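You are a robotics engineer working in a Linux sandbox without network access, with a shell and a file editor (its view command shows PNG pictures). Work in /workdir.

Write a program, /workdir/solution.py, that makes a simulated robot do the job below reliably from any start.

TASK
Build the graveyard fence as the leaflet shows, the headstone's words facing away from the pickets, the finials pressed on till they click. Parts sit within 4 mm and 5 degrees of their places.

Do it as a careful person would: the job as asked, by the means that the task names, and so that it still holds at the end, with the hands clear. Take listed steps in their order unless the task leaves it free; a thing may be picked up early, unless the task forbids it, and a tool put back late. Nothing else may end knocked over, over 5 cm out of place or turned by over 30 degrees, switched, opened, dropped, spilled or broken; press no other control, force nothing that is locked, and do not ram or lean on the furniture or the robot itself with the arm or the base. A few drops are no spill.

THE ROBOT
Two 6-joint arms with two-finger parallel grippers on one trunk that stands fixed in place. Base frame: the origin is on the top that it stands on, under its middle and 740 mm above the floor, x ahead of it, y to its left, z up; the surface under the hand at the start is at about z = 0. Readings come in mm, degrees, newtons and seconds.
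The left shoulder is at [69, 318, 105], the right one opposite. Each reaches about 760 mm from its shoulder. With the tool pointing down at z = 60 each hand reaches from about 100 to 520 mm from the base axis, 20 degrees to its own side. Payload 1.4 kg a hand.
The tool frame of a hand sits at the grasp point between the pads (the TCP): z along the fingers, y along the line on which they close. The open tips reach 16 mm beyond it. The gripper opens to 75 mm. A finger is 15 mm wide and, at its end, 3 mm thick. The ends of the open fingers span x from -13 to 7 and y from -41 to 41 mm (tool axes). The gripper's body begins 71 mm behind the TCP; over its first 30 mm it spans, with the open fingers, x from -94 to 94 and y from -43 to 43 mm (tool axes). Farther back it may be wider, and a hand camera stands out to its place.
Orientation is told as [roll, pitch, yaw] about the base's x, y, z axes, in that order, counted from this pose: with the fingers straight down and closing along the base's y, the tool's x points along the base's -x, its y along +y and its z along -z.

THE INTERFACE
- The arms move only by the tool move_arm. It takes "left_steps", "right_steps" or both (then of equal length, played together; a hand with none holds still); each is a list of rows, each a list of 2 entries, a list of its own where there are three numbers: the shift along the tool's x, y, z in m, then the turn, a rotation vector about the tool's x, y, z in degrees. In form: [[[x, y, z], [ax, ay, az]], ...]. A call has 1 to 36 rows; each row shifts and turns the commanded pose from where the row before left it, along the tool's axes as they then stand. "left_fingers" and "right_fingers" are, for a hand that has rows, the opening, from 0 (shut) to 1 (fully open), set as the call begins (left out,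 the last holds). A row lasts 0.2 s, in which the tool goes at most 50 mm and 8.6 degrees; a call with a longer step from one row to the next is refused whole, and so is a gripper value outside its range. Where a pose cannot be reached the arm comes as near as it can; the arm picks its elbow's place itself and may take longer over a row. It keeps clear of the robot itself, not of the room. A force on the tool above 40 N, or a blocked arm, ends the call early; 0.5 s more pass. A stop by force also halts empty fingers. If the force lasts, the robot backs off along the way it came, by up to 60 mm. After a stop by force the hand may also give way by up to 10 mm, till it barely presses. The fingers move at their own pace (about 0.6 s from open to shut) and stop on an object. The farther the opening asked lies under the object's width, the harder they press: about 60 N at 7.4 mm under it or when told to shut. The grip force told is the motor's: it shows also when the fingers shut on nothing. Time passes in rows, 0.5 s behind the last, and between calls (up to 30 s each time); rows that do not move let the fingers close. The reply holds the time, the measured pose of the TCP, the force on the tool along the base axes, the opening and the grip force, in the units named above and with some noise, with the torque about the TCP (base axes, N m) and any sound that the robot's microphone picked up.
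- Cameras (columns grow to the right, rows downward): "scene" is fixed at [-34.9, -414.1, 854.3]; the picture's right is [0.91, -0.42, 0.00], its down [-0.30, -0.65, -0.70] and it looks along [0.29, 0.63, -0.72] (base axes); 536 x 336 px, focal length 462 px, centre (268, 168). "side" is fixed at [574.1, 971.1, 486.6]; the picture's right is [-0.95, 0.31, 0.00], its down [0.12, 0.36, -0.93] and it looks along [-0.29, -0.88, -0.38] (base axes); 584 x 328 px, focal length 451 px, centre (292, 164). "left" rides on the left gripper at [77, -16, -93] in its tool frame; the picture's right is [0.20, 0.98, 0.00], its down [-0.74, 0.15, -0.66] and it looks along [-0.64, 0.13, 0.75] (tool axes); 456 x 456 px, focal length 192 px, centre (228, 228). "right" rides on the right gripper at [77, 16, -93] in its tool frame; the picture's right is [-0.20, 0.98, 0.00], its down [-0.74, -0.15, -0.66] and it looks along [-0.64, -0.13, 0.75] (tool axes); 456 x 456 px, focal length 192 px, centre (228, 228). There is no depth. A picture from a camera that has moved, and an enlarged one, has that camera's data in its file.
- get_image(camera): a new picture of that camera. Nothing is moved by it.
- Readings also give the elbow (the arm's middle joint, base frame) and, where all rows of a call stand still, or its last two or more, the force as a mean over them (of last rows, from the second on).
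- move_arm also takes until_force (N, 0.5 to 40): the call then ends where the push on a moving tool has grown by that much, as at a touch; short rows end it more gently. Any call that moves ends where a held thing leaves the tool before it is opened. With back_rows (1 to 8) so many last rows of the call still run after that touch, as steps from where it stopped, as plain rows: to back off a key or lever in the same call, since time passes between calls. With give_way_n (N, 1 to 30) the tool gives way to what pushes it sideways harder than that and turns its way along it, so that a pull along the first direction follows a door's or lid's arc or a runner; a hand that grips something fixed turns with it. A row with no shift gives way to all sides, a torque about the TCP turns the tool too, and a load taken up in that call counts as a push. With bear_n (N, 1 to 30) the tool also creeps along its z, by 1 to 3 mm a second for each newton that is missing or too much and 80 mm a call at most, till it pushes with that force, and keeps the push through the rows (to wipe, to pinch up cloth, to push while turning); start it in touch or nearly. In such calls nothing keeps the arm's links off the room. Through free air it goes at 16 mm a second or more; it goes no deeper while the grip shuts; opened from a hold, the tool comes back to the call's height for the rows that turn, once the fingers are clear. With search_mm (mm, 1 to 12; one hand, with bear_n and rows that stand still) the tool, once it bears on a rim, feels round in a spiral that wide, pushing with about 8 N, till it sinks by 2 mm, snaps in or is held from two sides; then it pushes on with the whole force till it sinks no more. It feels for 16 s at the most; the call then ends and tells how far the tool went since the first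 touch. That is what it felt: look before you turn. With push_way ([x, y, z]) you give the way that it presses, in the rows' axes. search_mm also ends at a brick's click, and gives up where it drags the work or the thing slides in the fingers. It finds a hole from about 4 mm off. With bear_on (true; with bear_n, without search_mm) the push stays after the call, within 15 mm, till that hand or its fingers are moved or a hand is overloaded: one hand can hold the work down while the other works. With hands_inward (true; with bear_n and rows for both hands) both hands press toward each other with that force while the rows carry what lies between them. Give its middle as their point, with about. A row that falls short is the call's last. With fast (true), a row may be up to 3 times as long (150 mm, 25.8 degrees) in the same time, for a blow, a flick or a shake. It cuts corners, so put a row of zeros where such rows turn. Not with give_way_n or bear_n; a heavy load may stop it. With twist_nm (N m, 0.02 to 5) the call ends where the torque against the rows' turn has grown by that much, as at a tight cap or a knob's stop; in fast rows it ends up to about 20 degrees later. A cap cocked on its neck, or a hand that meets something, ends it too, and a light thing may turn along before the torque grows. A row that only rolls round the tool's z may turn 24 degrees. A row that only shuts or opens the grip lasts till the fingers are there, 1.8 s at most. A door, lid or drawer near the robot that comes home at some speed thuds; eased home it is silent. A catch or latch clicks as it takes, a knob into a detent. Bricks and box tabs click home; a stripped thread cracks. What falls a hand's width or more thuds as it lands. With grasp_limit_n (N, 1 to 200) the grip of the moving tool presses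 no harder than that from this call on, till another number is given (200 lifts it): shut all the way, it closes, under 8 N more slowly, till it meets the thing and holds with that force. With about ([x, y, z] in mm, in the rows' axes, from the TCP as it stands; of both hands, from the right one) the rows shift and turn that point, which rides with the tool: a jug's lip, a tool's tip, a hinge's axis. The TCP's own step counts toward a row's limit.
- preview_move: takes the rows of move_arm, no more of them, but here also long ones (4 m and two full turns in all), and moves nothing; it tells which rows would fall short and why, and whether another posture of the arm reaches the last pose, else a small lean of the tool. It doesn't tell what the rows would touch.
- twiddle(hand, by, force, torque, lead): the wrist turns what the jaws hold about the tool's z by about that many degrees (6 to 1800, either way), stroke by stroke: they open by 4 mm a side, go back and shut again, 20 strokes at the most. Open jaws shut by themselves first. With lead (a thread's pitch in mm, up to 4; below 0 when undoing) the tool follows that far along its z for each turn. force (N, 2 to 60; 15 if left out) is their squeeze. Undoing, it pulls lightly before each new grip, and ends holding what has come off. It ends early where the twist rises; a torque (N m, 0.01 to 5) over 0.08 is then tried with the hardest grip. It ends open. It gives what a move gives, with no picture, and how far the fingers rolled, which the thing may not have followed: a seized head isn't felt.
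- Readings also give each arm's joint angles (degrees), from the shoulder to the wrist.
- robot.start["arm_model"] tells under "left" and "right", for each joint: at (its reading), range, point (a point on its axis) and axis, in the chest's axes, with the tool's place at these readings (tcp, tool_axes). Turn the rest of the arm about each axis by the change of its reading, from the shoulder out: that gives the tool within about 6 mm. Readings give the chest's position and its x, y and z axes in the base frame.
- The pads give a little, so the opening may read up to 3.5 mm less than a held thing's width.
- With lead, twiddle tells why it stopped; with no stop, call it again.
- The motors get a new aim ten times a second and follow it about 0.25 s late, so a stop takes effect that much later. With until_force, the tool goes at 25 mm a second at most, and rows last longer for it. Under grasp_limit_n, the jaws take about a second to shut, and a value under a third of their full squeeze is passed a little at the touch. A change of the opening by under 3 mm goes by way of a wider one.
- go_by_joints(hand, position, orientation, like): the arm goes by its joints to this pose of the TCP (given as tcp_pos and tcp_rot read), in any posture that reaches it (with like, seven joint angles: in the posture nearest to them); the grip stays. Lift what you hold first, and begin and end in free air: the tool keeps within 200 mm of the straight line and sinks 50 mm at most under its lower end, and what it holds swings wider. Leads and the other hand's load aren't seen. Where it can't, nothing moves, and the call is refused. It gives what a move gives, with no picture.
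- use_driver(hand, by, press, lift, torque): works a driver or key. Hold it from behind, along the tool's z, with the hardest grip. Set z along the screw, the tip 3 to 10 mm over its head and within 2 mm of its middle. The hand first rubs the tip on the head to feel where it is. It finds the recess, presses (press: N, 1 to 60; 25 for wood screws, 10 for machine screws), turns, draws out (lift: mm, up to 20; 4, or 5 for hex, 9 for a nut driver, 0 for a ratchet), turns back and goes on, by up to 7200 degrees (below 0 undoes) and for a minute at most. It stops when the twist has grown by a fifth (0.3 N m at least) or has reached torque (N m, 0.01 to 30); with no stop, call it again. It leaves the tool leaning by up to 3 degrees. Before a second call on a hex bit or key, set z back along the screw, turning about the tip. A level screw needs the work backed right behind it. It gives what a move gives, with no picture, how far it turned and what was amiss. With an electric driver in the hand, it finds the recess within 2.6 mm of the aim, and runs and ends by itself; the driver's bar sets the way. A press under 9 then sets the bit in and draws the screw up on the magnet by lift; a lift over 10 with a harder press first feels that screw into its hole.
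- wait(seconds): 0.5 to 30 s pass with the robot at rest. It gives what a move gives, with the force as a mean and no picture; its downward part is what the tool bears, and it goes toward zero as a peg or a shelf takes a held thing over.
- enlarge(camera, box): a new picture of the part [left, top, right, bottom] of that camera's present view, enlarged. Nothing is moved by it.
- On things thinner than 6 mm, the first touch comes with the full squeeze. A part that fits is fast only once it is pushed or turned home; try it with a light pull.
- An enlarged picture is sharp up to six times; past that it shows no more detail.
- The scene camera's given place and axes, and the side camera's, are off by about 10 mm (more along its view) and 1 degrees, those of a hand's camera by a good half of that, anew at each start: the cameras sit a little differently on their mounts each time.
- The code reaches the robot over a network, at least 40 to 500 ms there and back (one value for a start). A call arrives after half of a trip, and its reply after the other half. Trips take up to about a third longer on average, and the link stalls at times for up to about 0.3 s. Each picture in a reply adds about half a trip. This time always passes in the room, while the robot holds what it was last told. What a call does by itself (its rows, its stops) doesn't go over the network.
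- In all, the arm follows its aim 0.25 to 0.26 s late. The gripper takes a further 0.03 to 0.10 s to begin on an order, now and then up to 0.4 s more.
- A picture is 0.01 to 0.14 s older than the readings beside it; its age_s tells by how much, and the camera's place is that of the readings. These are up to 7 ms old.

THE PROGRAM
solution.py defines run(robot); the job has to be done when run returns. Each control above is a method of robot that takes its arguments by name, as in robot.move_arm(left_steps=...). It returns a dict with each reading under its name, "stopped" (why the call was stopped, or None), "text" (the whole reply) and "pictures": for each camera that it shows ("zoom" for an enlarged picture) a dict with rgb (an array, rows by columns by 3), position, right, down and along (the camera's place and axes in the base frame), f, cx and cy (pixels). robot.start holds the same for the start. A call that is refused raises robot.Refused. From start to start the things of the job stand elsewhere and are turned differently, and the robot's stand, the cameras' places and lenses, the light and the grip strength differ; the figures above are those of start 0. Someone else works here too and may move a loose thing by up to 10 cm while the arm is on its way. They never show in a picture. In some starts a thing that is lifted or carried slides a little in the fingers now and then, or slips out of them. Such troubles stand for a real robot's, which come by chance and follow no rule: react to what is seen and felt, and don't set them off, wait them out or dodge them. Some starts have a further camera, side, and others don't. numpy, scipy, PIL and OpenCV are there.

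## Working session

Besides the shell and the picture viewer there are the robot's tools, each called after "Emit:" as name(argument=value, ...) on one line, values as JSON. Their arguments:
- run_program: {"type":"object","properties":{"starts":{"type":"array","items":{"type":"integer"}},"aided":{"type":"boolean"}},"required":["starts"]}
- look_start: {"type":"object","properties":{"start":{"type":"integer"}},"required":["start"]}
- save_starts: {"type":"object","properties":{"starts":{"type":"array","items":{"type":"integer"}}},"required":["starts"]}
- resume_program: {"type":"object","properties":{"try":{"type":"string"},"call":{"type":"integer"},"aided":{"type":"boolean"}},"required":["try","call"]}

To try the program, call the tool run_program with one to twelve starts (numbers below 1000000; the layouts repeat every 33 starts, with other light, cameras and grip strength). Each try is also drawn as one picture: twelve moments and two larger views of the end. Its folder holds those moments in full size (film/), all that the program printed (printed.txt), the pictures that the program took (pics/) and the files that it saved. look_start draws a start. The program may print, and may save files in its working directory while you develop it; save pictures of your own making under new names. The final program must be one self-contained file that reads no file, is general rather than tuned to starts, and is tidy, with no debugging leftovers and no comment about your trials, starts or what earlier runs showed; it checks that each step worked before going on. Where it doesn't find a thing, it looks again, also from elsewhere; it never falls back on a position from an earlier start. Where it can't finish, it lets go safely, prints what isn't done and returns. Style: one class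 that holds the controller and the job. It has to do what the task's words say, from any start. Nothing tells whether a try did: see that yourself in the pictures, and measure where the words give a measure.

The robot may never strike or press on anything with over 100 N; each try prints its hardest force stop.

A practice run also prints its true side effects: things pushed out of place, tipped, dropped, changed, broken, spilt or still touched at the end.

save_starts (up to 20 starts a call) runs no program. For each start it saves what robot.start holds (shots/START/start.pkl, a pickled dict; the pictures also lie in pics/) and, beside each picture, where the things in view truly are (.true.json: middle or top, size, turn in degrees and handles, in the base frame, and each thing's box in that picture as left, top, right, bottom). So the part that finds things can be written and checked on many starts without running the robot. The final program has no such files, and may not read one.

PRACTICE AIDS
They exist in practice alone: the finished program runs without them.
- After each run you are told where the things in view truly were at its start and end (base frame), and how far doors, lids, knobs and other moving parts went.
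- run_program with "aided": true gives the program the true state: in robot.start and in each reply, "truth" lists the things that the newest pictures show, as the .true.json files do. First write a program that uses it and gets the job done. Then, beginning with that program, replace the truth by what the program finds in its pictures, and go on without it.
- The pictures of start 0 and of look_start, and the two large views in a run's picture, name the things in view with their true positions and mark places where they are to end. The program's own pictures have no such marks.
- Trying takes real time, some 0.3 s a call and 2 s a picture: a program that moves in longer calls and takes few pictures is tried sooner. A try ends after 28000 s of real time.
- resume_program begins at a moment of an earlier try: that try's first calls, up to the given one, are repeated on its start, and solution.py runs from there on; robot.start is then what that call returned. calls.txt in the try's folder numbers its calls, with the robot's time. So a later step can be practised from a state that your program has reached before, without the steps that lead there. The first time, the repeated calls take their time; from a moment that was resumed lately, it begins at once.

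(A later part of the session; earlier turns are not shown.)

```bash
cd /workdir; cat src/b_state.py
```

```text
# ---------------------------------------------------------------- the kit

# The ways a thing can rest on the table, each with the turn after which it looks the same again.
STANDING = {"base": 360, "block": 90, "filled-holder": 180, "holder": 180, "leaflet": 360,
            "rail": 180, "finial": 0}
LYING = {
    "tall": [(shift(-82, 0, 7.8) @ turn(1, 87.1), 360)],
    "short": [(shift(-67, 0, 7.8) @ turn(1, 87.1), 360)],
    "finial": [(shift(-22, 0, 12) @ turn(1, 93), 360)],
    "stone": [(shift(-38, 0, 7) @ turn(1, 90), 360), (shift(), 180),
              (shift(0, 38, 28) @ turn(0, 90), 360)],
    "rail": [(shift(-6, 0, 16) @ turn(1, 90), 180)],
}
FIXTURES = ("base", "block", "holder")
PICKETS = ["tall 0", "tall 1", "short 0", "short 1"]
FINIALS = ["finial 0", "finial 1", "finial 2", "finial 3"]


def grips(points, pad, headings, tilts, best, width, openings):
    """Ways to hold a part: the tool's pose on it, a cost, the width held and the opening. The
    first point and the first opening are the best ones."""
    return [{"pose": shift(*point) @ lean(heading, tilt) @ inv(shift(*pad)), "width": width,
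             "opening": opening, "cost": abs(tilt - best) / 5 + (openings[0] - opening) / 4
             + np.linalg.norm(np.subtract(point, points[0])) / 10}
            for point in points for heading in headings for tilt in tilts for opening in openings]


PICKET_GRIPS = (grips([(0, 0, 119)], (-2, 0, 4), [0], (25, 35, 45), 40, 16, [42])
                + grips([(0, 0, 116), (0, 0, 72)], (0, 0, 11), [0], range(50, 131, 10), 40, 16,
                        (42, 30)))
GRIPS = {
    "stone": grips([(0, 0, 54)], (-2, 0, 3), (-90, 90), (-15, 0, 15, 30, 45), 15, 14, [40])
    + grips([(0, 0, 40)], (0, 0, 11.5), (0, 180), range(50, 111, 10), 40, 56, [75]),
    "tall": PICKET_GRIPS,
    "short": PICKET_GRIPS,
    "rail": grips([(0, y, 8) for y in (0, -30, 30, -60, 60, -90, 90)], (0, 0, 10.5), [90],
                  (-10, 0, 8, 14, 20, 28), 10, 32, (58, 45)),
    "finial": grips([(0, 0, 12)], (0, 0, 8), [0], (-28, -20, -10, 0, 10, 18, 26, 34, 45, 60, 75, 90),
                    24, 23, (46, 35)) + grips([(0, 0, 28)], (-1, 0, 7), [0], (45, 55), 20, 22, (46, 35)),
}
SYMMETRY = {"stone": 360, "tall": 15, "short": 15, "rail": 180, "finial": 15}
ENTRY = {"stone": 13.5, "tall": 32, "short": 32, "rail": 67, "finial": 14}  # how far each goes in
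CLEAR = 0.6
IN_HAND, SLIPPED = (0.6, 0.05, 0.6, 0.1, 0.5, 0.1), (4, 0.3, 4, 1, 6, 1)
RISE, HOVER, RELEASE = 55, 22, 16
EASY = {"stone": 5, "tall": 5, "short": 5, "rail": 0, "finial": 16}
TRAVEL_ROOM = 18
HEIGHT = {"left": 63, "right": 105}  # above the loose things on each arm's side
PARKING = {"left": (75, 340), "right": (-60, 500)}
MARGINS = {"leaflet": 6, "mast": 3}
SELF_MARGIN = 8
NUDGED = (1, 1, 0.2, 0.5, 0.5, 1)
ON_TABLE = (4, 4, 0.2, 0.1, 0.1, 4)  # doubt about a thing just found standing on the table
PLAY = np.array([0.15, 0.08, 0.06, 0.1, 0.15, 0.2])  # slack in the joints
WANDER = np.array([0.7, 0.7, 0.7, 0.15, 0.15, 0.15])  # error of the tool that goes with posture
POSTURE = np.array([30, 0, 100, 60, 90, 0.0])
TABLE = lattice(np.arange(-20, 641, 20), np.arange(-300, 701, 20), [15])


class FenceBuilder:
    """The controller and the job."""

    def __init__(self, robot):
        self.robot, self.reply, self.side = robot, robot.start, "left"
        self.random = np.random.default_rng(0)
        self.state, self.index, self.doubt = {}, {}, np.zeros((0, 0))
        self.things, self.last_seen, self.seats, self.clicked = {}, {}, {}, set()
        self.held, self.grip, self.calibrated = None, None, set()
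        self.lens = {name: develop(p, name) for name, p in robot.start["pictures"].items()}
        self.fixed = [name for name in self.lens if name not in HAND]
        self.joints, self.command, self.trim, self.told_mount, self.width = {}, {}, {}, {}, {}
        for name in self.fixed:
            self.declare(name, camera_pose(self.lens[name]), (8, 8, 18, 0.8, 0.8, 0.8))
        for side in HAND:
            tool = read_tool(robot.start, side)
            self.joints[side] = self.command[side] = solve_joints(side, inv(FOOT[side]) @ tool)
            self.trim[side], self.width[side] = np.zeros(6), robot.start[side + "_width"]
            self.told_mount[side] = inv(tool) @ camera_pose(self.lens[side])
            self.declare((side, "mount"), self.told_mount[side], (4, 4, 9, 0.4, 0.4, 0.4))
            self.declare((side, "foot"), FOOT[side], (15, 15, 5, 1, 1, 1))
            self.declare((side, "zero"), np.zeros(6), 1.8)
            self.declare((side, "sag"), np.array([0, 2, 2, 4, 4, 0.0]), (0, 2, 3, 5, 5, 0))
            self.declare((side, "gain"), np.zeros(6), (0.003, 0.01, 0.01, 0.005, 0.005, 0.002))
            self.declare((side, "play"), np.zeros(6), PLAY)
            self.declare((side, "wander"), np.zeros(6), WANDER)

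    # ------------------------------------------------------------ the estimate

    def declare(self, name, value, doubt):
        """Starts one block of the filter anew. It is a pose or a vector of six."""
        if name not in self.index:
            self.index[name] = slice(len(self.doubt), len(self.doubt) + 6)
            self.doubt = np.pad(self.doubt, (0, 6))
        at = self.index[name]
        self.state[name] = value
        self.doubt[at] = self.doubt[:, at] = 0
        self.doubt[at, at] = np.diag((np.zeros(6) + doubt) ** 2)

    def loosen(self, name, doubt):
        """Adds doubt about a thing's pose, told along the axes of the table or of the hand."""
        axes, at = np.kron(np.eye(2), self.state[name][:3, :3]), self.index[name]
        if name == self.held:  # it turns about the pads, not about its own foot
            axes[3:, :3] = np.radians(np.cross(np.eye(3), self.state[name][:3, 3])) @ axes[:3, :3]
        self.doubt[at, at] += axes.T @ np.diag(np.square(doubt)) @ axes

    def put(self, name, place, doubt):
        self.things[name] = name.split()[0]
        self.declare(name, place, 0)
        self.loosen(name, doubt)

    def fade(self, name, keep, doubt):
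        """Lets an error that goes with the posture be partly forgotten."""
        at, keep = self.index[name], np.zeros(6) + keep
        self.state[name] = self.state[name] * keep
        self.doubt[at] *= keep[:, None]
        self.doubt[:, at] *= keep
        self.doubt[at, at] += np.diag((1 - keep ** 2) * doubt ** 2)

    def joint_error(self, side, joints):
        """True angles less read ones, and how that depends on the filter's blocks."""
        frames = chain(side, joints)
        axes, points = joint_lines(side, frames)
        lever = np.cross(axes, points - carry(frames[5], [45, 0, 0]))[..., 2] / 1000
        terms = {"zero": 1, "play": 1, "sag": np.moveaxis(lever, 0, -1), "gain": joints - POSTURE}
        return sum(self.state[side, key] * term for key, term in terms.items()), terms

    def frames(self, side, joints=None):
        """Where the links and the tool truly are at these readings (or at the present ones)."""
        joints = self.joints[side] if joints is None else joints
        frames = self.state[side, "foot"] @ chain(side, joints + self.joint_error(side, joints)[0])
        frames[6] = frames[6] @ twist(self.state[side, "wander"])
        return frames

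    def joints_for(self, tool, margin=2.5):
        """The readings at which the tool truly has this pose; None if it is out of reach."""
        side = self.side
        true = solve_joints(side, inv(self.state[side, "foot"]) @ tool
                            @ twist(-self.state[side, "wander"]))
        if true is None:
            return None
        joints = true - self.joint_error(side, true - self.state[side, "zero"])[0]
        return joints if min((joints - LOWEST).min(), (HIGHEST - joints).min()) > margin else None

    def tool(self):
        return self.frames(self.side)[6]

    def place(self, name):
        return self.tool() @ self.state[name] if name == self.held else self.state[name]

    def middle(self, name):
        return carry(self.place(name), SHAPES[name.split()[0]]["middle"])

    def skin(self, name):
        return carry(self.place(name), SHAPES[self.things[name]]["skin"])

    def eye(self, camera):
        if camera in HAND:
            return self.frames(camera)[6] @ self.state[camera, "mount"]
        return self.state[camera]

    def arm_bodies(self, side, joints=None, width=None):
        frames = self.frames(side, joints)
        half = (self.width[side] if width is None else width) / 2
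        places = dict(zip(LIMBS, frames), palm=frames[6], camera=frames[6])
        places.update({"finger+": frames[6] @ shift(y=half), "finger-": frames[6] @ shift(y=-half)})
        return {(side, kind): (kind, place) for kind, place in places.items()}

    def bodies(self):
        """All that is known to be in the room: name -> (shape, pose)."""
        out = {name: (kind, self.place(name)) for name, kind in self.things.items()}
        out["mast"] = "mast", shift(*(self.state["left", "foot"] - FOOT["left"])[:2, 3])
        return {**out, **self.arm_bodies("left"), **self.arm_bodies("right")}

    def sway(self, name):
        """How a camera or a body moves in the room (shift at the origin, turn) with the state."""
        out = np.zeros((6, len(self.doubt)))

        def rides_on(block, place):
            axes, spin = place[:3, :3], np.radians(place[:3, :3])
            out[:, self.index[block]] = np.block([[axes, np.cross(place[:3, 3], spin.T).T],
                                                  [0 * axes, spin]])

        side = self.side if name == self.held else name[0] if isinstance(name, tuple) else name
        if side in HAND:
            frames = self.frames(side)
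            axes, points = joint_lines(side, frames)
            screws = np.radians(np.c_[np.cross(points, axes), axes].T)
            for key, term in self.joint_error(side, self.joints[side])[1].items():
                out[:, self.index[side, key]] = screws * term
            rides_on((side, "foot"), self.state[side, "foot"])
            rides_on((side, "wander"), frames[6])
        if name in HAND:
            rides_on((name, "mount"), self.eye(name))
        elif name in self.state:
            rides_on(name, self.place(name))
        return out

    # ------------------------------------------------------------ seeing

    def snap(self, camera, around=None, border=8):
        """A new picture, enlarged round the given points if there are any."""
        lens, frame = self.lens[camera], None
        if around is not None:
            pixels = project(lens, carry(inv(self.eye(camera)), around))
            low = np.clip(pixels.min(0) - border, 0, lens["size"])
            high = np.clip(pixels.max(0) + border, 0, lens["size"])
            half = lens["size"] / 2 * max(((high - low) / lens["size"]).max(), 1 / 5.5)
            centre = np.clip((low + high) / 2, half, lens["size"] - half)
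            if half[0] < 0.42 * lens["size"][0]:
                frame = [round(v) for v in np.r_[centre - half, centre + half]]
        if frame:
            picture = self.robot.enlarge(camera=camera, box=frame)["pictures"]["zoom"]
        else:
            picture = self.robot.get_image(camera=camera)["pictures"][camera]
        if camera in HAND:
            tool = camera_pose(picture) @ inv(self.told_mount[camera])
            self.joints[camera] = solve_joints(camera, inv(FOOT[camera]) @ tool)
        return develop(picture, camera)

    def in_sight(self, picture, points, bodies, owners=None, eye=None):
        """Which points show in a picture. A body hides its own points without a margin."""
        camera = picture["camera"]
        eye = self.eye(camera) if eye is None else eye
        seen = in_frame(picture, carry(inv(eye), points))
        for number, (name, (kind, place)) in enumerate(bodies.items()):
            if name != (camera, "camera") and seen.any():
                grow = 0.8 if name in self.things or name[0] == camera else 3.0
                if owners is not None:
                    grow = np.where(owners[seen] == number, -0.3, grow)
                seen[seen] = ~hidden(points[seen], eye[:3, 3], kind, place, grow)
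        return seen

    def outlines(self, picture, names):
        """The edge samples of these bodies that should show in a picture, a few pixels apart."""
        bodies, eye, edges = self.bodies(), self.eye(picture["camera"]), {}
        for name in names:
            kind, place = bodies[name]
            rows = facing(kind, carry(inv(place), eye[:3, 3]))
            cells = project(picture, carry(inv(eye) @ place, rows[:, POINT])) // 2.5
            edges[name] = rows[np.unique(cells @ [1, 4099], return_index=True)[1]]
        numbers = [list(bodies).index(name) for name in names]
        owners = np.repeat(numbers, [len(edges[name]) for name in names])
        points = np.concatenate([carry(bodies[n][1], edges[n][:, POINT]) for n in names])
        seen = self.in_sight(picture, points, bodies, owners)
        black = np.array([kind in BLACK for kind, _ in bodies.values()])[owners]
        beyond = points + 600 * unit(points - eye[:3, 3])
        for number, (kind, place) in enumerate(bodies.values()):
            backdrop = kind if kind in BLACK else kind + " holes"
            asked = seen & black & (owners != number)
            if backdrop in SHAPES and asked.any():  # black on black shows no edge
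                seen[asked] = ~hidden(beyond[asked], eye[:3, 3], backdrop, place, 2.0)
        edges = {name: edges[name][seen[owners == k]] for name, k in zip(names, numbers)}
        return {name: rows for name, rows in edges.items() if len(rows) >= 10}

    def fit(self, pictures, names, seed=None):
        """Corrects the state by the outlines of these bodies. Tells for each what share of its
        samples lies on an edge, and how many there are. seed maps a body to a first guess of
        where the pictures show it."""
        prior, size = dict(self.state), len(self.doubt)
        step, first_eyes = np.zeros(size), [self.eye(picture["camera"]) for picture in pictures]
        for round_, limit in enumerate(((0, 0) if seed else ()) + (9, 6, 4, 3, 2.5)):
            if round_ in (0, 2, 4):
                shown = [self.outlines(picture, names) for picture in pictures]
                sways = {n: self.sway(n) for n in set(names) | {p["camera"] for p in pictures}}
            bodies, tally = self.bodies(), {}
            weight, pull = np.zeros((size, size)), np.zeros(size)
            for picture, edges, first_eye in zip(pictures, shown, first_eyes):
                eye = self.eye(picture["camera"])
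                for name, rows in edges.items():
                    if not limit and name not in seed:
                        continue
                    view = inv(eye) @ bodies[name][1]
                    pixels, normals = trace(picture, view, rows)
                    local = carry(view, rows[:, POINT])
                    scale = picture["f"] / local[:, 2:]
                    slope = np.c_[normals, -(normals * local[:, :2]).sum(1) / local[:, 2]]
                    slope = scale * slope @ eye[:3, :3].T
                    slope = np.c_[slope, np.cross(carry(eye, local), slope)]
                    link = sways[name] - sways[picture["camera"]]
                    grain = max(1.0, 0.4 * float(np.median(scale)))
                    if limit:
                        unsure = (slope @ (link @ self.doubt @ link.T) * slope).sum(1).mean()
                        reach = np.clip(3 * np.sqrt(abs(unsure)), 2.5 * grain, limit * grain)
                        off, power = nearest_edges(picture, pixels, normals, rows[:, TONE], reach)
                        trust = np.minimum(power / 0.08, 1) / (1 + (3 * off / reach) ** 2)
                        hits = (power > 0) & (np.abs(off) < grain)
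                        tally[name] = tally.get(name, 0) + np.array([hits.sum(), len(rows)])
                    else:
                        guess = trace(picture, inv(first_eye) @ seed[name], rows)[0]
                        off, trust = ((guess - pixels) * normals).sum(1), np.ones(len(rows))
                    trust = trust / (0.8 * grain) ** 2 / max(1, len(rows) / 150)
                    weight += link.T @ (slope.T * trust @ slope) @ link
                    pull += link.T @ (slope.T @ (trust * off))
            doubt = np.linalg.solve(np.eye(size) + self.doubt @ weight, self.doubt)
            step = doubt @ (pull + weight @ step)
            for name, at in self.index.items():
                value = prior[name]
                self.state[name] = value + step[at] if value.ndim == 1 else value @ twist(step[at])
        self.doubt = (doubt + doubt.T) / 2
        return {name: (hits / count, count) for name, (hits, count) in tally.items()}

    def landmarks(self):
        return [name for name, kind in self.things.items() if kind != "leaflet"]

    def absorb(self, pictures, names=None, seed=None):
        """Fits these things (or all), leaving out those that are not where they were thought."""
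        names = self.landmarks() if names is None else names
        state, doubt = dict(self.state), self.doubt.copy()
        marks = self.fit(pictures, names, seed)
        good = [name for name in marks if marks[name][0] > 0.55]
        if len(good) < len(marks):
            self.state, self.doubt = state, doubt
            if good:
                marks.update(self.fit(pictures, good, seed))
        self.show(pictures, marks)  #D
        return marks

    def align(self, pictures, names, pivot, steps, blur=2.0):
        """A seed for fit: of the given steps about a pivot, the one that lays these bodies
        together best on the pictures' edges."""
        moves, bodies = pivot @ twist(steps) @ inv(pivot), self.bodies()
        scores = -0.03 * np.linalg.norm(steps / (np.abs(steps).max(0) + 1e-9), axis=1)
        for picture in pictures:
            back = inv(self.eye(picture["camera"]))
            rows = [np.c_[carry(bodies[name][1], edges[:, POINT]),
                          trace(picture, back @ bodies[name][1], edges)[1], edges[:, TONE]]
                    for name, edges in self.outlines(picture, names).items()]
            if rows:
                rows = self.random.permutation(np.concatenate(rows))[:200]
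                scores += min(1, len(rows) / 60) * np.concatenate([
                    agreement(picture, carry(batch, rows[:, :3]), rows[:, 3:5], rows[:, 5], blur)
                    for batch in np.array_split(back @ moves, len(moves) // 2000 + 1)])
        return {name: moves[scores.argmax()] @ bodies[name][1] for name in names}

    def calibrate_mount(self, picture):
        """Finds how a hand's camera sits, from the outline of the open fingers."""
        side = picture["camera"]
        fingers = [(side, "finger+"), (side, "finger-")]
        steps = lattice(span(11, 1), span(11, 1), span(26, 2), [0], [0], [0])
        self.absorb([picture], fingers, self.align([picture], fingers, self.eye(side), steps))

    def orient(self, picture):
        """Takes in a picture whose camera may be far from where it is thought to be."""
        camera = picture["camera"]
        names = [name for name in self.landmarks() if name != self.held]
        if not names:
            return {}
        link = (self.sway(camera) - self.sway(names[0]))[3:]
        unsure = np.degrees(np.sqrt(np.trace(link @ self.doubt @ link.T)))
        seed = None
        if unsure > 0.9:
            pan, roll = span(min(2.5 * unsure, 11), 0.8), span(min(1.5 * unsure, 7.5), 2.5)
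            steps = lattice([0], [0], span(min(4 * unsure, 24), 12), pan, pan, roll)
            seed = self.align([picture], names, self.eye(camera), steps)
        return self.absorb([picture], names, seed)
```

```bash
cd /workdir; cat src/c_find.py
```

```text
    # ------------------------------------------------------------ finding things

    def sweep(self, picture, kind, rests, cells):
        """The poses on the table, near the given cells, where a picture looks most like a shape."""
        eye, found = self.eye(picture["camera"]), []
        back = inv(eye)
        radius = np.linalg.norm(SHAPES[kind]["high"] - SHAPES[kind]["middle"])
        pitch, size = np.clip(radius / 22, 2.5, 10), np.clip(2 * radius, 50, eye[2, 3] / 4)
        moves = lattice(*[np.arange(-size / 2, size / 2, pitch)] * 2, [0])
        shifts = np.array((moves @ eye[:3, :3]).T[:, :, None], np.float32, order="C")
        for x, y in np.unique((cells[:, :2] / size).round(), axis=0) * size:
            scale = picture["f"] / max(carry(back, [x, y, 0])[2], 50)
            blur = float(np.clip(round(pitch * scale * 0.9) / 2, 1, 4))
            for rest, period in rests:
                count = max(1, round(np.radians(period) * radius / (1.8 * pitch)))
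                for heading in np.arange(count) * period / count:
                    place = shift(x, y) @ turn(2, heading) @ rest
                    if kind == "leaflet" and (place[0, 0] < 0.8 or x < 400):
                        continue
                    rows = facing(kind, carry(inv(place), eye[:3, 3]))
                    rows = rows[self.random.permutation(len(rows))[:100]]
                    points = carry(place, rows[:, POINT])
                    rows = rows[~hidden(points, eye[:3, 3], kind, place, -0.3)][:70]
                    if len(rows) < 10:
                        continue
                    points = np.array(carry(back @ place, rows[:, POINT]).T, np.float32, order="C")
                    points = np.moveaxis(points[:, None] + shifts, 0, -1)
                    normals = trace(picture, back @ place, rows)[1]
                    scores = agreement(picture, points, normals, rows[:, TONE], blur)
                    found.append((scores.max(), shift(*moves[scores.argmax()]) @ place))
        return sorted(found, key=lambda entry: -entry[0])

    def crowded(self, kind, place, room, ignore=()):
        """Whether a shape at this pose would come nearer than room to a known thing."""
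        points = carry(place, np.vstack([SHAPES[kind]["skin"], SHAPES[kind]["middle"]]))[None]
        return any(gap(points, *body)[0] < room for name, body in self.bodies().items()
                   if name not in ignore
                   and (name in self.things or room > 0 and body[0] in ("mast", "shoulder")))

    def rate(self, picture, name, place, doubt):
        """How clearly a picture shows a thing near this pose; from CLEAR on it is believed."""
        state, before = dict(self.state), self.doubt.copy()
        self.put(name, place, doubt)
        share, count = self.fit([picture], [name]).get(name, (0, 1))
        mark, rows = 0, self.outlines(picture, [name]).get(name)
        if rows is not None:
            view = inv(self.eye(picture["camera"])) @ self.state[name]
            match = agreement(picture, carry(view, rows[:, POINT]), trace(picture, view, rows)[1],
                              rows[:, TONE], float(np.clip(round(picture["f"] / view[2, 3]), 1, 2)))
            mark = (share + match) / 2 - 1 / np.sqrt(count)
            self.rated.append((name, round(float(mark), 2), round(float(match), 2), round(float(share), 2), int(count), *self.state[name][:2, 3].round().astype(int).tolist()))  #D
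        del self.things[name]
        self.state.update(state)
        self.doubt = np.pad(before, (0, len(self.doubt) - len(before)))
        return mark

    def detect(self, picture, names, cells=TABLE, fallen=False):
        """Looks in one picture for missing things, and enters those that it shows clearly."""
        cells = cells[in_frame(picture, carry(inv(self.eye(picture["camera"])), cells), 0)]
        for kind in dict.fromkeys(name.split()[0] for name in names if name not in self.things):
            wanted = [n for n in names if n.split()[0] == kind and n not in self.things]
            rests = [(shift(), STANDING[kind])] if kind in STANDING else []
            rests += LYING.get(kind, []) if fallen else []
            guesses = [place for score, place in self.sweep(picture, kind, rests, cells)[:14]
                       if score > 0.25 and not self.crowded(kind, place, -4)]
            rated, unlike = [], [name for name in self.things if self.things[name] != kind]
            for place in guesses + self.sockets(kind):
                doubt = ON_TABLE if place[2, 2] > 0.99 else (4, 4, 1.5, 3, 3, 5)
                doubt = (12, 12, 4, 1, 2, 4) if kind == "leaflet" else doubt
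                rated.append((self.rate(picture, wanted[0], place, doubt), place, doubt))
            self.note("   rated", kind, sorted([r[1:] for r in self.rated if r[1] > 0.35], key=lambda r: -r[0])[:5]); self.rated.clear()  #D
            for mark, place, doubt in sorted(rated, key=lambda entry: -entry[0]):
                if wanted and mark > CLEAR and not self.crowded(kind, place, -3, unlike):
                    self.put(wanted[0], place, doubt)
                    self.fit([picture], wanted[:1])
                    self.note("found", wanted[0], picture["camera"], round(mark, 2), untwist(self.state[wanted[0]]))  #D
                    wanted.pop(0)

    def sockets(self, kind):
        """The poses in which the block, the holder or the fence itself may keep such a part."""
        out = [self.seat(name) for name in self.seats
               if name.split()[0] == kind and name in self.last_seen and name not in self.things]
        if kind in ("tall", "short") and "block" in self.things:
            out += [self.state["block"] @ shift(x, y, 6) for x, y in SOCKETS]
        if kind == "stone" and "holder" in self.things:
            out.append(self.state["holder"] @ shift(z=6))
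        return out

    def lookout(self, cells):
        """Joint angles from which the hand's camera sees the most of these cells, best first."""
        foot, found = self.state[self.side, "foot"][:3, 3], []
        bodies = {name: body for name, body in self.bodies().items() if name[0] != self.side}
        for target in cells[self.random.integers(len(cells), size=160)]:
            heading = bearing(target - foot) + self.random.normal(0, 45)
            tilt, height, slant = self.random.uniform((0, 150, 5), (35, 290, 30))
            ahead = (height + 60) * np.tan(np.radians(tilt + slant)) - 77 - 1.3 * tilt
            joints = self.joints_for(shift(*target[:2], height) @ turn(2, heading) @ shift(-ahead)
                                     @ lean(0, tilt), 5)
            if joints is not None and len(found) < 40 and self.room(joints[None], 75)[0] > 30:
                eye = self.frames(self.side, joints)[6] @ self.state[self.side, "mount"]
                seen = self.in_sight(self.lens[self.side], cells,
                                     {**bodies, **self.arm_bodies(self.side, joints)}, eye=eye)
                seen &= np.linalg.norm(cells - eye[:3, 3], axis=1) < 450
                found.append((seen.mean() - effort(joints - self.joints[self.side]) / 2000,
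                              joints, seen))
        return [entry[1:] for entry in sorted(found, key=lambda entry: -entry[0]) if entry[2].any()]

    def hand_views(self, cells, count):
        """Pictures from the hand, taken from one place after another till the cells are covered."""
        for _ in range(count):
            for joints, seen in self.lookout(cells)[:5] if len(cells) else ():
                if self.travel([joints], 75):
                    cells = cells[~seen]
                    yield self.snap(self.side)
                    break

    def views(self, cells, count):
        """Pictures of these cells, each with its share of them: the fixed cameras' come first."""
        tiles = ((cells - cells.min(0)) // 340) @ [1, 10, 0]
        for camera in self.fixed:
            eye = self.eye(camera)
            for tile in np.unique(tiles):
                part = cells[(tiles == tile) & in_frame(self.lens[camera], carry(inv(eye), cells))]
                if len(part):
                    yield self.snap(camera, np.r_[part, part + [0, 0, 70]]), part
        for picture in self.hand_views(cells, count):
            near = np.linalg.norm(cells - self.eye(self.side)[:3, 3], axis=1) < 520
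            yield picture, cells[near]

    def search(self, names, cells=TABLE, fallen=False, count=8):
        """Looks for those of these things that are missing, till all are found."""
        views = self.views(cells, count)
        while not all(name in self.things for name in names):
            picture, part = next(views, (None, None))
            if picture is None:
                return False
            self.orient(picture)
            self.detect(picture, names, part, fallen)
        return True

    def read_words(self):
        """Turns the headstone's frame so that its words lie on the side of -x."""
        patch = lattice([7.5], span(19, 1), np.arange(28, 60))
        beside = carry(self.state["stone"], lattice((-9, 9), (-20, 20), (25, 60)))
        for picture, _ in self.views(beside, 3):
            self.orient(picture)
            eye = self.eye(picture["camera"])
            sight = unit(carry(inv(self.state["stone"]), eye[:3, 3]) - [0, 0, 44])
            points = carry(self.state["stone"], patch * [np.sign(sight[0]), 1, 1])
            others = {name: body for name, body in self.bodies().items() if name != "stone"}
            if abs(sight[0]) > 0.2 and self.in_sight(picture, points, others).all():
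                pixels = project(picture, carry(inv(eye), points))
                dark, usual = np.percentile(sample(picture["layers"], pixels[None])[..., 0], (6, 70))
                self.note("words", picture["camera"], sight, round(dark / usual, 2))  #D
                if (dark < 0.86 * usual) == (sight[0] > 0):
                    self.put("stone", self.state["stone"] @ turn(2, 180), NUDGED)
                return
        raise RuntimeError("the headstone's words can't be seen")

    def survey(self):
        """Finds the kit, and brings the cameras and the working arm into line with it."""
        for side in HAND:
            self.calibrate_mount(self.lens[side])
        for self.side in ("right", "left"):
            self.park()
        large = ["base", "block", "filled-holder", "rail"]
        for camera in self.fixed:
            picture = self.snap(camera)
            self.orient(picture)
            self.detect(picture, large)
            if camera == "scene":
                self.detect(picture, ["leaflet 0", "leaflet 1"], TABLE[TABLE[:, 1] < 560])
        if not self.search(["base", "block"]):
            raise RuntimeError("the base or the picket block was not found")
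        self.declare("base", self.state["base"], 0)
        self.search(PICKETS, self.around(self.middle("block"), 70) + [0, 0, 85])
        self.calibrate_arm()
        self.search(large + FINIALS)
        if self.things.pop("filled-holder", None):
            self.put("holder", self.state["filled-holder"], ON_TABLE)
            self.put("stone", self.state["filled-holder"] @ shift(z=6), ON_TABLE)
            self.read_words()

    def calibrate_arm(self):
        """Looks at the base from the hand, which tells the filter the arm's errors."""
        for y in (-110, 130, 0):
            for picture in self.hand_views(self.around(carry(self.state["base"], [0, y, 0]), 130), 1):
                self.orient(picture)
        self.calibrated.add(self.side)

    @staticmethod
    def around(point, radius):
        return TABLE[np.linalg.norm(TABLE[:, :2] - point[:2], axis=1) < radius]
```

```bash
cd /workdir; cat src/d_move.py
```

```text
    # ------------------------------------------------------------ moving

    def read(self, reply):
        side, self.reply = self.side, reply
        joints = solve_joints(side, inv(FOOT[side]) @ read_tool(reply, side))
        moved = np.abs(joints - self.joints[side])
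        self.fade((side, "play"), np.exp(-moved / 2), PLAY)
        self.fade((side, "wander"), np.exp(-np.linalg.norm(moved) / 30), WANDER)
        self.joints[side], self.width[side] = joints, reply[side + "_width"]
        if any(sound in str(reply.get("heard")) for sound in ("snap", "click")):
            self.clicked.add(self.held)
        self.heard(reply)  #D

    def rows(self, path):
        steps = tool_steps(self.side, np.vstack([self.command[self.side], path]))
        return {self.side + "_steps": [[(s[:3] / 1000).tolist(), s[3:].tolist()] for s in steps]}

    def play(self, path, opening=None):
        """Commands these joint angles one after another."""
        side = self.side
        path = np.clip(path, LOWEST, HIGHEST)
        path = divide(side, np.vstack([self.command[side], path]), 45, 8)
        fingers = {} if opening is None else {side + "_fingers": opening / 75}
        for first in range(0, len(path), 36):
            part = path[first:first + 36]
            self.read(self.robot.move_arm(**self.rows(part), **fingers))
            self.command[side] = part[-1]
            if self.reply["stopped"] or "out of reach" in self.reply["text"]:
                self.command[side] = self.joints[side]
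                raise RuntimeError(self.reply["stopped"] or "a pose was out of reach")

    def glide(self, waypoints, pace=30, opening=None):
        """Moves through these readings, with the command ahead by what friction takes."""
        side, path = self.side, []
        for start, end in zip([self.joints[side]] + list(waypoints), waypoints):
            lead = FRICTION * np.clip(end - start, -1, 1) + self.trim[side]
            path += [*(divide(side, [start, end], pace, 7) + lead), end + lead]
        self.play(path, opening)

    def shake(self, joints, count=16, start=None):
        """Ends at these readings with a fading shake, so that friction leaves no error."""
        swing = np.linspace(1.5, 0.5, count) * (-1.0) ** (np.arange(count) // 2)
        behind = np.linspace(1, -1, count).clip(0)[:, None] * (0 if start is None else start - joints)
        path = np.vstack([joints + behind + swing[:, None] * SHAKE, joints])
        self.play(path + self.trim[self.side])

    def reach(self, tool, slack=0):
        """Readings for a pose; where it is too high, the tool may lean outward by up to slack."""
        outward = turn(2, bearing(tool[:3, 3] - self.state[self.side, "foot"][:3, 3]))
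        for angle in np.arange(0, slack + 1, 2):
            axes = (outward @ turn(1, -angle) @ inv(outward) @ tool)[:3, :3]
            joints = self.joints_for(pose(axes, carry(tool, [0, 0, 8])) @ shift(z=-8))
            if joints is not None:
                return joints
        return None

    def must_reach(self, tool):
        joints = self.reach(tool, 12)
        if joints is None:
            raise RuntimeError("a pose is out of reach")
        return joints

    def miss(self, joints, points):
        """How far the farthest of these points of the tool is from where the readings put it."""
        wanted = carry(self.frames(self.side, joints)[6], points)
        return np.linalg.norm((wanted - carry(self.tool(), points)) * [1, 1, 0.6], axis=-1).max()

    def settle(self, joints, points, within):
        """Shakes the arm into these readings, and learns what it lacks to get there."""
        side = self.side
        for _ in range(3):
            if self.miss(joints, points) < within:
                break
            self.shake(joints)
            lack = np.clip(joints - self.joints[side], -0.8, 0.8)
            self.trim[side] = np.clip(self.trim[side] + 0.5 * lack, -1.5, 1.5)
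            self.note("  settle", round(self.miss(joints, points), 1), (lack * 100).round(), (self.trim[side] * 100).round())  #D

    def slide(self, tool, pace=12):
        """Moves the tool straight to a pose near by."""
        here = self.tool()
        step = untwist(inv(here) @ tool)
        shares = np.linspace(0, 1, int(np.linalg.norm(step[:3]) / 30) + 2)[1:]
        self.glide([self.must_reach(here @ twist(step * share)) for share in shares], pace)

    def park(self):
        """Lifts the hand and turns the arm out of the cameras' way, to its own side."""
        foot = FOOT[self.side][:3, 3]
        stops = (bearing(self.tool()[:3, 3] - foot), 320), PARKING[self.side]
        raised = [self.must_reach(shift(*foot[:2]) @ turn(2, heading) @ shift(radius, 0, 270)
                                  @ lean(0, 35)) for heading, radius in stops]
        if not self.things or not self.travel(raised[1:]):
            self.glide(raised)

    # ------------------------------------------------------------ keeping clear

    def room(self, joints, opening=None, ignore=(), height=None):
        """For each set of readings, how near the arm and its load come to anything. The table
        counts as TRAVEL_ROOM away at the given height, or else at the arm's travelling height."""
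        side, own = self.side, self.arm_bodies(self.side, joints, opening)
        moving = [body for name, body in own.items() if name[1] != "shoulder"]
        if self.held and self.held not in ignore:
            moving.append((self.things[self.held], own[side, "palm"][1] @ self.state[self.held]))
        still = [(*body, MARGINS.get(body[0], 0)) for name, body in self.bodies().items()
                 if name not in own and name not in ignore and name != self.held]
        limbs = [(*own[side, kind], SELF_MARGIN) for kind in ("shoulder", "upper arm")]
        out = np.full(len(joints), 45.0)
        for kind, places in moving:
            body = SHAPES[kind]
            far = np.linalg.norm(body["high"] - body["middle"]) + 45
            middles, skins = carry(places, body["middle"][None]), carry(places, body["skin"])
            if kind != "upper arm":
                out = np.minimum(out, skins[..., 2].min(1) * TRAVEL_ROOM / (height or HEIGHT[side]))
            for other, place, margin in still + (limbs if kind not in LIMBS else []):
                near = gap(middles, other, place, far) < far
                if near.any():
                    place = place[near] if place.ndim == 3 else place
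                    out[near] = np.minimum(out[near],
                                           gap(skins[near], other, place, 45.0 + margin) - margin)
        return out

    def route(self, goal, opening=None):
        """Waypoints from here to these readings that keep clear of everything, or None."""
        ends = np.array([self.joints[self.side], goal])
        tight = self.room(ends, opening) - 1.5

        def free(start, end):
            path = np.linspace(start, end, int(effort(end - start) / 1.5) + 3)
            needed = (tight + effort(path[:, None] - ends)).min(1).clip(max=TRAVEL_ROOM)
            return (self.room(path, opening) >= needed).all()

        if free(*ends):
            return [goal]
        for spread in (10, 20, 35):
            shares = self.random.uniform(-0.3, 1.3, (90, 1)).clip(0, 1)
            nodes = ends[0] + shares * (ends[1] - ends[0]) + self.random.normal(0, spread, (90, 6))
            nodes = nodes.clip(LOWEST + 4, HIGHEST - 4)
            nodes = np.r_[ends, nodes[self.room(nodes, opening) > TRAVEL_ROOM + 12]]
            cost, checked = effort(nodes[:, None] - nodes) + 8, set()
            for _ in range(120):
                before, way = dijkstra(cost, indices=1, return_predecessors=True)[1], [0]
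                while way[-1] not in (1, -9999):
                    way.append(before[way[-1]])
                if way[-1] != 1:
                    break
                for a, b in zip(way, way[1:]):
                    if (a, b) not in checked and not free(nodes[a], nodes[b]):
                        cost[a, b] = cost[b, a] = 0
                        break
                    checked.add((a, b))
                else:
                    return list(nodes[way[1:]])
        return None

    def allowed(self, waypoints):
        """Whether the robot itself would follow these waypoints."""
        path = np.vstack([self.command[self.side], waypoints])
        pace = effort(np.diff(path, axis=0)).sum() / (34 - len(path)) + 1e-6
        path = np.concatenate([np.linspace(a, b, int(effort(b - a) / pace) + 2)[1:]
                               for a, b in zip(path, path[1:])])
        try:
            text = self.robot.preview_move(**self.rows(path))["text"]
        except self.robot.Refused:
            return False
        if "fall short" in text: self.note("  preview", text[:300])  #D
        return "fall short" not in text

    def travel(self, column, opening=None):
        """Goes to the first of these readings, if there is a way and the rest are in reach too."""
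        waypoints = self.route(column[0], opening)
        self.note("  travel", column[0], waypoints and len(waypoints))  #D
        if waypoints is None or not self.allowed(waypoints + list(column[1:])):
            return False
        self.glide(waypoints, opening=opening)
        return True

    def approaches(self, name, place, grip, rise, opening):
        """The ways straight down to a part at this place, held by this grip, best first. Each has
        a score, the part's turn about its own axis, and the readings from top to bottom."""
        found, scene = [], self.eye("scene")[:3, 3]
        for spin in turn(2, np.arange(0, 360, SYMMETRY[self.things[name]])):
            tool, column = place @ spin @ grip, []
            for share, slack in ((0, 0), (0.35, 2), (0.7, 4), (1, 12)):
                joints = self.reach(shift(z=share * rise) @ tool, slack)
                if joints is None:
                    break
                column.insert(0, joints)
            else:
                spare = np.minimum(joints - LOWEST, HIGHEST - joints)
                cost = ((25 - spare).clip(0).sum() / 6 + abs(joints[4] - 90) / 20
                        + abs(joints[5]) / 60 - 3 * unit(scene - tool[:3, 3]) @ tool[:3, 2])
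                found.append((cost, spin, column))
        if not found:
            return []
        joints = np.concatenate([column for _, _, column in found])
        rooms = self.room(joints, opening, (name,), 4).reshape(len(found), -1).min(1)
        return sorted(((min(room, 14) - cost, spin, column) for room, (cost, spin, column)
                       in zip(rooms, found) if room > 2), key=lambda entry: -entry[0])
```

```bash
cd /workdir; cat src/e_job.py; cat src/z_debug.py; cat build.sh
```

```text
    # ------------------------------------------------------------ handling one part

    def look(self, around=None):
        """Takes in a picture from the hand and, if points are given, close-ups of them."""
        pictures = [self.snap(self.side)]
        marks = self.orient(pictures[0])
        if around is not None:
            pictures += [self.snap(camera, around, 14) for camera in self.fixed
                         if self.shows(camera, around)]
        if self.held:
            self.loosen(self.held, IN_HAND)
        if self.held or len(pictures) > 1:
            marks = self.absorb(pictures)
        if self.held and marks.get(self.held, (1, 0))[0] < 0.8:
            self.loosen(self.held, SLIPPED)
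            steps = lattice(span(10, 1), [0], span(10, 1), [0], span(16, 1), [0])
            seed = self.align(pictures, [self.held], self.tool() @ shift(z=5), steps)
            marks.update(self.absorb(pictures, [self.held], seed))
        return marks

    def shows(self, camera, points):
        large = {name: body for name, body in self.bodies().items() if body[0] not in GRIPS}
        return self.in_sight(self.lens[camera], points, large).mean() > 0.25

    def confirm(self, name, closely=False):
        """Looks at a part, and forgets its place if it is not there."""
        self.loosen(name, NUDGED)
        share, count = self.look(self.skin(name) if closely else None).get(name, (1, 0))
        if share < 0.55 and count > 25:
            self.forget(name)
            raise RuntimeError(f"{name} is not where it was")

    def forget(self, name):
        self.last_seen[name] = self.middle(name)
        del self.things[name]
        self.held = None if self.held == name else self.held

    def locate(self, name):
        """Finds a missing part: first near where it was seen last, then on the whole table."""
        near = self.around(self.last_seen[name], 160) if name in self.last_seen else ()
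        if name not in self.things:
            if not (len(near) and self.search([name], near, True, 3)
                    or self.search([name], fallen=True)):
                raise RuntimeError(f"{name} was not found")
            if name == "stone":
                self.read_words()

    def seat(self, name):
        """Where a part belongs."""
        owner, offset = self.seats[name]
        return self.state[owner] @ offset

    def offset(self, name, seat):
        """How far a part is from a seat: sideways and upward at its foot, and by what angle."""
        off = inv(seat) @ self.place(name)
        spins = turn(2, np.arange(0, 360, SYMMETRY[self.things[name]]))
        angle = (np.degrees(np.arccos(min(off[2, 2], 1))) if len(spins) > 2
                 else np.linalg.norm(untwist(off @ spins)[:, 3:], axis=1).min())
        return np.hypot(*off[:2, 3]), off[2, 3], angle

    def in_place(self, name):
        aside, above, angle = self.offset(name, self.seat(name))
        self.note(" OFFSET", name, np.array([aside, above, angle]), name in self.clicked)  #D
        return (aside < 3 and abs(above) < 2.2 and angle < 4
                and (name not in FINIALS or name in self.clicked))

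    def plans(self, name, seat, entry):
        """The ways to take a part that also let it be set down at a seat, best first. Each has
        a score, a grip and the readings on the way down to the part."""
        found = []
        for grip in sorted(GRIPS[self.things[name]], key=lambda grip: grip["cost"]):
            if found and grip["cost"] > 23 - max(plan[0] for plan in found):
                break
            takes = self.approaches(name, self.state[name], grip["pose"], RISE, grip["opening"])
            gives = takes and self.approaches(name, seat, grip["pose"], entry + HOVER,
                                              grip["width"] + RELEASE)
            if gives:
                found += [(score + gives[0][0] - grip["cost"], dict(grip, pose=spin @ grip["pose"]),
                           column) for score, spin, column in takes[:4]]
        return sorted(found, key=lambda plan: -plan[0])

    def take(self, name, plans):
        """Grips a part, looking at it on the way down."""
        self.note(" plans", name, [(round(float(p[0])), round(p[1]["cost"], 1)) for p in plans[:4]])  #D
        grip = next((grip for _, grip, column in plans[:14]
                     if self.travel(column, grip["opening"])), None)
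        if grip is None:
            raise RuntimeError(f"{name} can't be reached")

        def over(height):
            return shift(z=height) @ self.state[name] @ grip["pose"]

        pads = lattice([0], (-15, 15), [8])
        self.confirm(name, True)
        self.slide(over(22))
        self.settle(self.must_reach(over(22)), pads, (grip["opening"] - grip["width"]) / 4)
        self.shake(self.must_reach(over(0)), 18, self.joints[self.side])
        self.confirm(name)
        self.settle(self.must_reach(over(0)), pads, 1.8)
        self.note(" grasp", name, untwist(self.state[name]), "err", untwist(inv(over(0)) @ self.tool()), self.joints[self.side])  #D
        off = carry(inv(self.tool()) @ over(0), [0, 0, 0])
        self.play([self.command[self.side]] * 3, 0)
        self.held, self.grip = name, grip
        self.put(name, shift(off[0], 0, off[2]) @ inv(grip["pose"]), (2, 0.4, 2, 1.5, 2, 1.5))
        self.check_grip()

    def gripping(self):
        return -4.5 < self.width[self.side] - self.grip["width"] < 3

    def check_grip(self):
        if not self.gripping():
            raise RuntimeError(f"{self.held} is not held well")

    def lift(self):
        self.shake(self.must_reach(shift(z=14) @ self.tool()), 6, self.joints[self.side])
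        self.slide(shift(z=RISE - 12) @ self.tool(), 16)
        self.check_grip()
        self.look(self.skin(self.held))
        self.note(" inhand", untwist(self.state[self.held] @ self.grip["pose"]), self.width[self.side])  #D

    def bring(self, seat, entry):
        """Carries the held part to above a seat. Tells its turn about its own axis there."""
        ways = self.approaches(self.held, seat, inv(self.state[self.held]), entry + HOVER,
                               self.grip["width"] + RELEASE)
        spin = next((spin for _, spin, column in ways[:10] if self.travel(column)), None)
        if spin is None:
            raise RuntimeError(f"there is no way to set {self.held} down")
        self.check_grip()
        self.look()
        return spin

    def line_up(self, seat, height):
        """Holds the part's foot right over a seat; seat() tells where that is now thought to be."""
        name = self.held
        skin = SHAPES[self.things[name]]["skin"]
        foot = skin[(carry(seat(), skin)[:, 2] < seat()[2, 3] + 5) & (np.abs(skin[:, 1]) < 50)]
        for round_ in range(4):
            tool = shift(z=height) @ seat() @ inv(self.state[name])
            joints, points = self.must_reach(tool), carry(self.state[name], foot)
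            miss = self.miss(joints, points)
            self.note("  line", round(miss, 1), untwist(inv(seat()) @ self.place(name)), "inhand", untwist(self.state[name] @ self.grip["pose"]))  #D
            if round_ and miss < 2:
                return
            if miss > 8:
                self.shake(joints, 18, self.joints[self.side])
            self.settle(joints, points, 1.7)
            self.check_grip()
            self.look(np.r_[self.skin(name), carry(seat(), foot) + [0, 0, height - 20]])

    def lower(self, seat, height, count):
        """Works the held part down toward this height over its seat. Tells how high it is left."""
        side, tool = self.side, shift(z=height) @ seat @ inv(self.state[self.held])
        self.shake(self.must_reach(tool), count, self.command[side] - self.trim[side])
        self.note("  lower", height, untwist(inv(seat) @ self.place(self.held)), self.reply[side + "_wrist_force"], self.width[side])  #D
        self.check_grip()
        return self.offset(self.held, seat)[1]

    def press(self, seat):
        """Pushes the held part straight down, harder each time, till it is home."""
        name, side = self.held, self.side
        joints = self.must_reach(seat @ inv(self.state[name]))
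        frames = chain(side, joints)
        axes, points = joint_lines(side, frames)
        give = np.degrees(np.cross(axes, points - carry(frames[6], [0, 0, 8]))[:, 2] / STIFFNESS)
        for force in (6, 10, 15, 20) if name in FINIALS else (5,):
            if name in self.clicked or name not in FINIALS and self.offset(name, seat)[1] < 1:
                return
            if not self.allowed([joints + give * (force + 2) / 1000]):
                return
            self.shake(joints + give * force / 1000, 10, self.command[side] - self.trim[side])
            self.note("  press", force, untwist(inv(seat) @ self.place(name)), self.reply[side + "_wrist_force"], self.width[side])  #D

    def enter(self, name):
        """Brings the held part to its seat and starts it in."""
        entry = ENTRY[self.things[name]]
        spin = self.bring(self.seat(name), entry)

        def seat():
            return self.seat(name) @ spin

        for _ in range(4):
            self.line_up(seat, entry + 5)
            if self.lower(seat(), entry - 11, 16) < entry - 5 and self.offset(name, seat())[0] < 6:
                return
            self.slide(shift(z=entry + 8 - self.offset(name, seat())[1]) @ self.tool())
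            self.look()
        raise RuntimeError(f"{name} does not go in")

    def push_home(self, name):
        """Takes a part that has been started in all the way down, and lets it go."""
        seat, spins = self.seat(name), turn(2, np.arange(0, 360, SYMMETRY[self.things[name]]))
        spins = turn(2, np.arange(360)) if len(spins) > 2 else spins
        seat = max(seat @ spins, key=lambda place: place[:3, 0] @ self.place(name)[:3, 0])
        if self.offset(name, seat)[1] > 36:
            self.lower(seat, 26, 20)
        if self.lower(seat, -4, 14) > 8:
            self.lower(seat, -4, 14)
        self.press(seat)
        self.let_go(ENTRY[self.things[name]] + HOVER)

    def let_go(self, rise=RISE):
        """Takes the push off, opens the fingers, lifts the hand and looks at the part."""
        name, side = self.held, self.side
        self.play(np.linspace(self.command[side], self.joints[side] + self.trim[side], 3)[1:])
        place = self.place(name)
        self.play([self.command[side]] * 2, min(self.width[side] + RELEASE, 75))
        self.held = None
        self.put(name, place, (1.5, 1.5, 3, 1.5, 1.5, 1.5))
        self.slide(shift(z=max(rise, RISE)) @ self.tool(), 16)
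        self.confirm(name, True)

    # ------------------------------------------------------------ parts that lie badly

    def foresee(self, name, place):
        """The score with which a part that lies at this place can be fitted in its turn."""
        kept = dict(self.state), self.side, self.held
        for other in list(self.seats)[:list(self.seats).index(name)]:
            self.state[other] = self.seat(other)
        self.state[name], self.side, self.held = place, "left", None
        plans = self.plans(name, self.seat(name), ENTRY[self.things[name]])
        self.state, self.side, self.held = kept
        return plans[0][0] if plans else -np.inf

    def free_places(self, name):
        """Poses on the bare table beside the base from which a part is easy to fit."""
        kind, base = self.things[name], self.state["base"][:3, 3]
        rest = LYING[kind][0][0] if kind in ("tall", "short") else shift()
        cells = self.around(base, 230)[::3]
        cells = cells[np.linalg.norm(cells - FOOT["left"][:3, 3], axis=1) > 230]
        tried = 0
        for cell in sorted(cells, key=lambda cell: np.linalg.norm(cell - self.middle(name))):
            for heading in [0] if kind == "finial" else self.random.permutation(8)[:4] * 45:
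                place = shift(*cell[:2]) @ turn(2, heading) @ rest
                if tried < 40 and not self.crowded(kind, place, 32, (name,)):
                    tried += 1
                    if self.foresee(name, place) > EASY[kind]:
                        yield place

    def set_down(self, place):
        place = place @ self.bring(place, 20)
        self.line_up(lambda: place, 7)
        self.lower(place, -2, 14)
        self.let_go()

    def relocate(self, name):
        """Moves a part to a free place, with the hand that gets at it best."""
        options = []
        for place in islice(self.free_places(name), 10):
            for self.side, cost in (("right", 5), ("left", 0)):
                options += [(plan[0] - cost, self.side, place)
                            for plan in self.plans(name, place, 20)[:1]]
            if len(options) >= 6:
                break
        if not options:
            raise RuntimeError(f"no hand can get at {name}")
        _, side, place = max(options, key=lambda option: option[0])
        self.note(" RELOCATE", name, side, round(_), untwist(place))  #D
        self.change_hand(side)
        self.take(name, self.plans(name, place, 20))
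        self.lift()
        self.set_down(place)
        self.change_hand("left")

    def change_hand(self, side):
        if side != self.side:
            self.park()
            self.side = side
        if side not in self.calibrated:
            self.calibrate_arm()

    def back_off(self):
        """After a mishap: brings the command back to where the arm is, and gets clear."""
        side, reply = self.side, self.reply
        if self.held and not self.gripping():
            self.forget(self.held)
        with suppress(self.robot.Refused):
            joints = solve_joints(side, inv(FOOT[side]) @ read_tool(reply, side))
            self.read(self.robot.go_by_joints(
                hand=side, position=reply[side + "_tcp_pos"], orientation=reply[side + "_tcp_rot"],
                like=reply[side + "_joint angles"]))
            self.command[side] = joints
        with suppress(RuntimeError, self.robot.Refused):
            if not self.held:
                self.play([self.command[side]] * 2, min(self.width[side] + RELEASE, 75))
            raised = self.must_reach(shift(z=40) @ self.tool())
            here, there = self.room(np.array([self.joints[side], raised]))
            if here < min(there + 2, TRAVEL_ROOM - 4):
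                self.slide(shift(z=40) @ self.tool())

    # ------------------------------------------------------------ the job

    def attempt(self, step, *args):
        """Runs a step and tells what it returns; after a mishap, gets clear and tells None."""
        try:
            return step(*args)
        except (RuntimeError, self.robot.Refused) as mishap:
            print(f"Setback: {mishap}")
            self.note("MISHAP", mishap, self.width[self.side], self.tool()[:3, 3])  #D
            self.back_off()
            self.checkpoint("")  #D
            return None

    def empty_hand(self):
        """Puts down what a failed attempt has left in the hand."""
        if self.held:
            for place in self.free_places(self.held):
                if self.approaches(self.held, place, inv(self.state[self.held]), 20 + HOVER,
                                   self.grip["width"] + RELEASE):
                    self.set_down(place)
                    break
            else:
                raise RuntimeError(f"there is no place to put {self.held} down")
        self.change_hand("left")

    def make_handy(self, name):
        """Moves a loose part in good time if it would be out of reach in its turn."""
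        self.empty_hand()
        self.locate(name)
        score = self.foresee(name, self.state[name])
        self.note(" foresee", name, round(score, 1))  #D
        if score < EASY[self.things[name]] - 7:
            self.relocate(name)
        return True

    def fit_part(self, name, afresh):
        """One try at putting a part in its place. Tells whether it is there."""
        if self.held != name or self.side != "left" or afresh:
            self.empty_hand()
            self.locate(name)
            if self.in_place(name):
                return True
            plans = self.plans(name, self.seat(name), ENTRY[self.things[name]])
            if not plans:
                self.relocate(name)
                return False
            self.take(name, plans)
            if not self.started(name):
                self.lift()
        if not self.started(name):
            self.enter(name)
        self.push_home(name)
        return self.in_place(name)

    def started(self, name):
        aside, above, angle = self.offset(name, self.seat(name))
        return aside < 5 and above < ENTRY[self.things[name]] - 5 and angle < 10

    def read_leaflet(self):
        """Gives each part its seat, in the leaflet's order: name -> (what it sits on, where)."""
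        self.seats["stone"] = "base", shift(-40, 0, 12)
        base, foot = self.state["base"], FOOT["left"][:3, 3]
        for names, holes in ((PICKETS[:2], HOLES[1:3]), (PICKETS[2:], HOLES[::3])):
            names = sorted(names, key=lambda name: name in self.things
                           and np.linalg.norm(self.middle(name) - base[:3, 3]))
            holes = sorted(holes, key=lambda y: -np.linalg.norm(carry(base, [0, y, 0]) - foot))
            self.seats.update({name: ("base", shift(0, y, 12)) for name, y in zip(names, holes)})
        pickets = list(self.seats)[1:]
        self.seats["rail"] = "base", shift(z=110)
        for name, picket in zip(FINIALS, pickets[2:] + pickets[:2]):
            top = SHAPES[picket.split()[0]]["high"][2]
            self.seats[name] = picket, shift(z=top - ENTRY["finial"])

    def assemble(self):
        for name in self.seats:
            self.note("=====", name); self.checkpoint(name)  #D
            if not any(self.attempt(self.fit_part, name, k % 3 == 2) for k in range(8)):
                if name not in FINIALS:
                    return

    def build(self):
        self.survey()
        self.read_leaflet()
        self.checkpoint("")  #D
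        for name in FINIALS + ["rail"]:
            any(self.attempt(self.make_handy, name) for _ in range(3))
        self.assemble()
        self.park()


def run(robot):
    FenceBuilder(robot).build()


import pickle, time, builtins, os
np.set_printoptions(precision=1, suppress=True, linewidth=220)
_LOG = open("dbg.txt", "w"); _T0 = time.time(); _N = [0, 0]
def _note(self, *a):
    builtins.print(f"[{_N[1]} {self.reply['time']:.0f}s {time.time()-_T0:.0f}r]", *a, file=_LOG, flush=True)
def _draw(self, p, scale=2):
    im = cv2.resize(p["rgb"], None, fx=scale, fy=scale, interpolation=cv2.INTER_CUBIC)
    B = self.bodies(); names = [n for n in B if len(SHAPES[B[n][0]]["edges"])]
    for n, rows in self.outlines(p, names).items():
        for u in trace(p, inv(self.eye(p["camera"])) @ B[n][1], rows)[0]:
            x, y = np.floor((u + .5) * scale - .5).astype(int); im[y:y+2, x:x+2] = (0, 255, 0)
    return im
def _show(self, pictures, marks):
    os.makedirs("ov", exist_ok=True); ids = []
    for p in pictures:
        _N[0] += 1; ids.append(_N[0])
        cv2.imwrite(f"ov/{_N[0]:03d}.jpg", _draw(self, p)[..., ::-1], [1, 88])
    self.note("  look", ids, [p["camera"] for p in pictures], " ".join(f"{n if isinstance(n,str) else n[1]}:{s:.2f}/{c}".replace(" ", "") for n, (s, c) in marks.items()))
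FenceBuilder.note = _note; FenceBuilder.show = _show; FenceBuilder.draw = _draw; FenceBuilder.rated = []
def _heard(self, reply):
    known = ("time", "left", "right", "chest", "text", "pictures", "truth")
    extra = {k: v for k, v in reply.items() if not k.startswith(known) and v}
    if extra: self.note("  !!", extra)
FenceBuilder.heard = _heard
class _Counter:
    def __init__(s, r): s._r = r
    def __getattr__(s, n):
        f = getattr(s._r, n)
        if n in ("start", "Refused"): return f
        def g(**k):
            _N[1] += 1
            return f(**k)
        return g
_init = FenceBuilder.__init__
def _init2(self, robot): _init(self, robot); self.robot = _Counter(robot)
FenceBuilder.__init__ = _init2
def _checkpoint(self, name):
    pickle.dump({k: v if k != "lens" else {c: {a: b for a, b in p.items() if a in ("f", "cx", "cy", "size", "camera")} for c, p in v.items()} for k, v in self.__dict__.items() if k not in ("robot", "reply")}, open(f"ck_{_N[1]:04d}.pkl", "wb"))
FenceBuilder.checkpoint = _checkpoint
#!/bin/bash
cd /workdir
if [ "$1" = final ]; then cat src/[a-y]_*.py | grep -v '  #D$' > solution.py; else cat src/[a-z]_*.py $1 > solution.py; fi
cat src/[a-z]_*.py > tools/sol.py
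```

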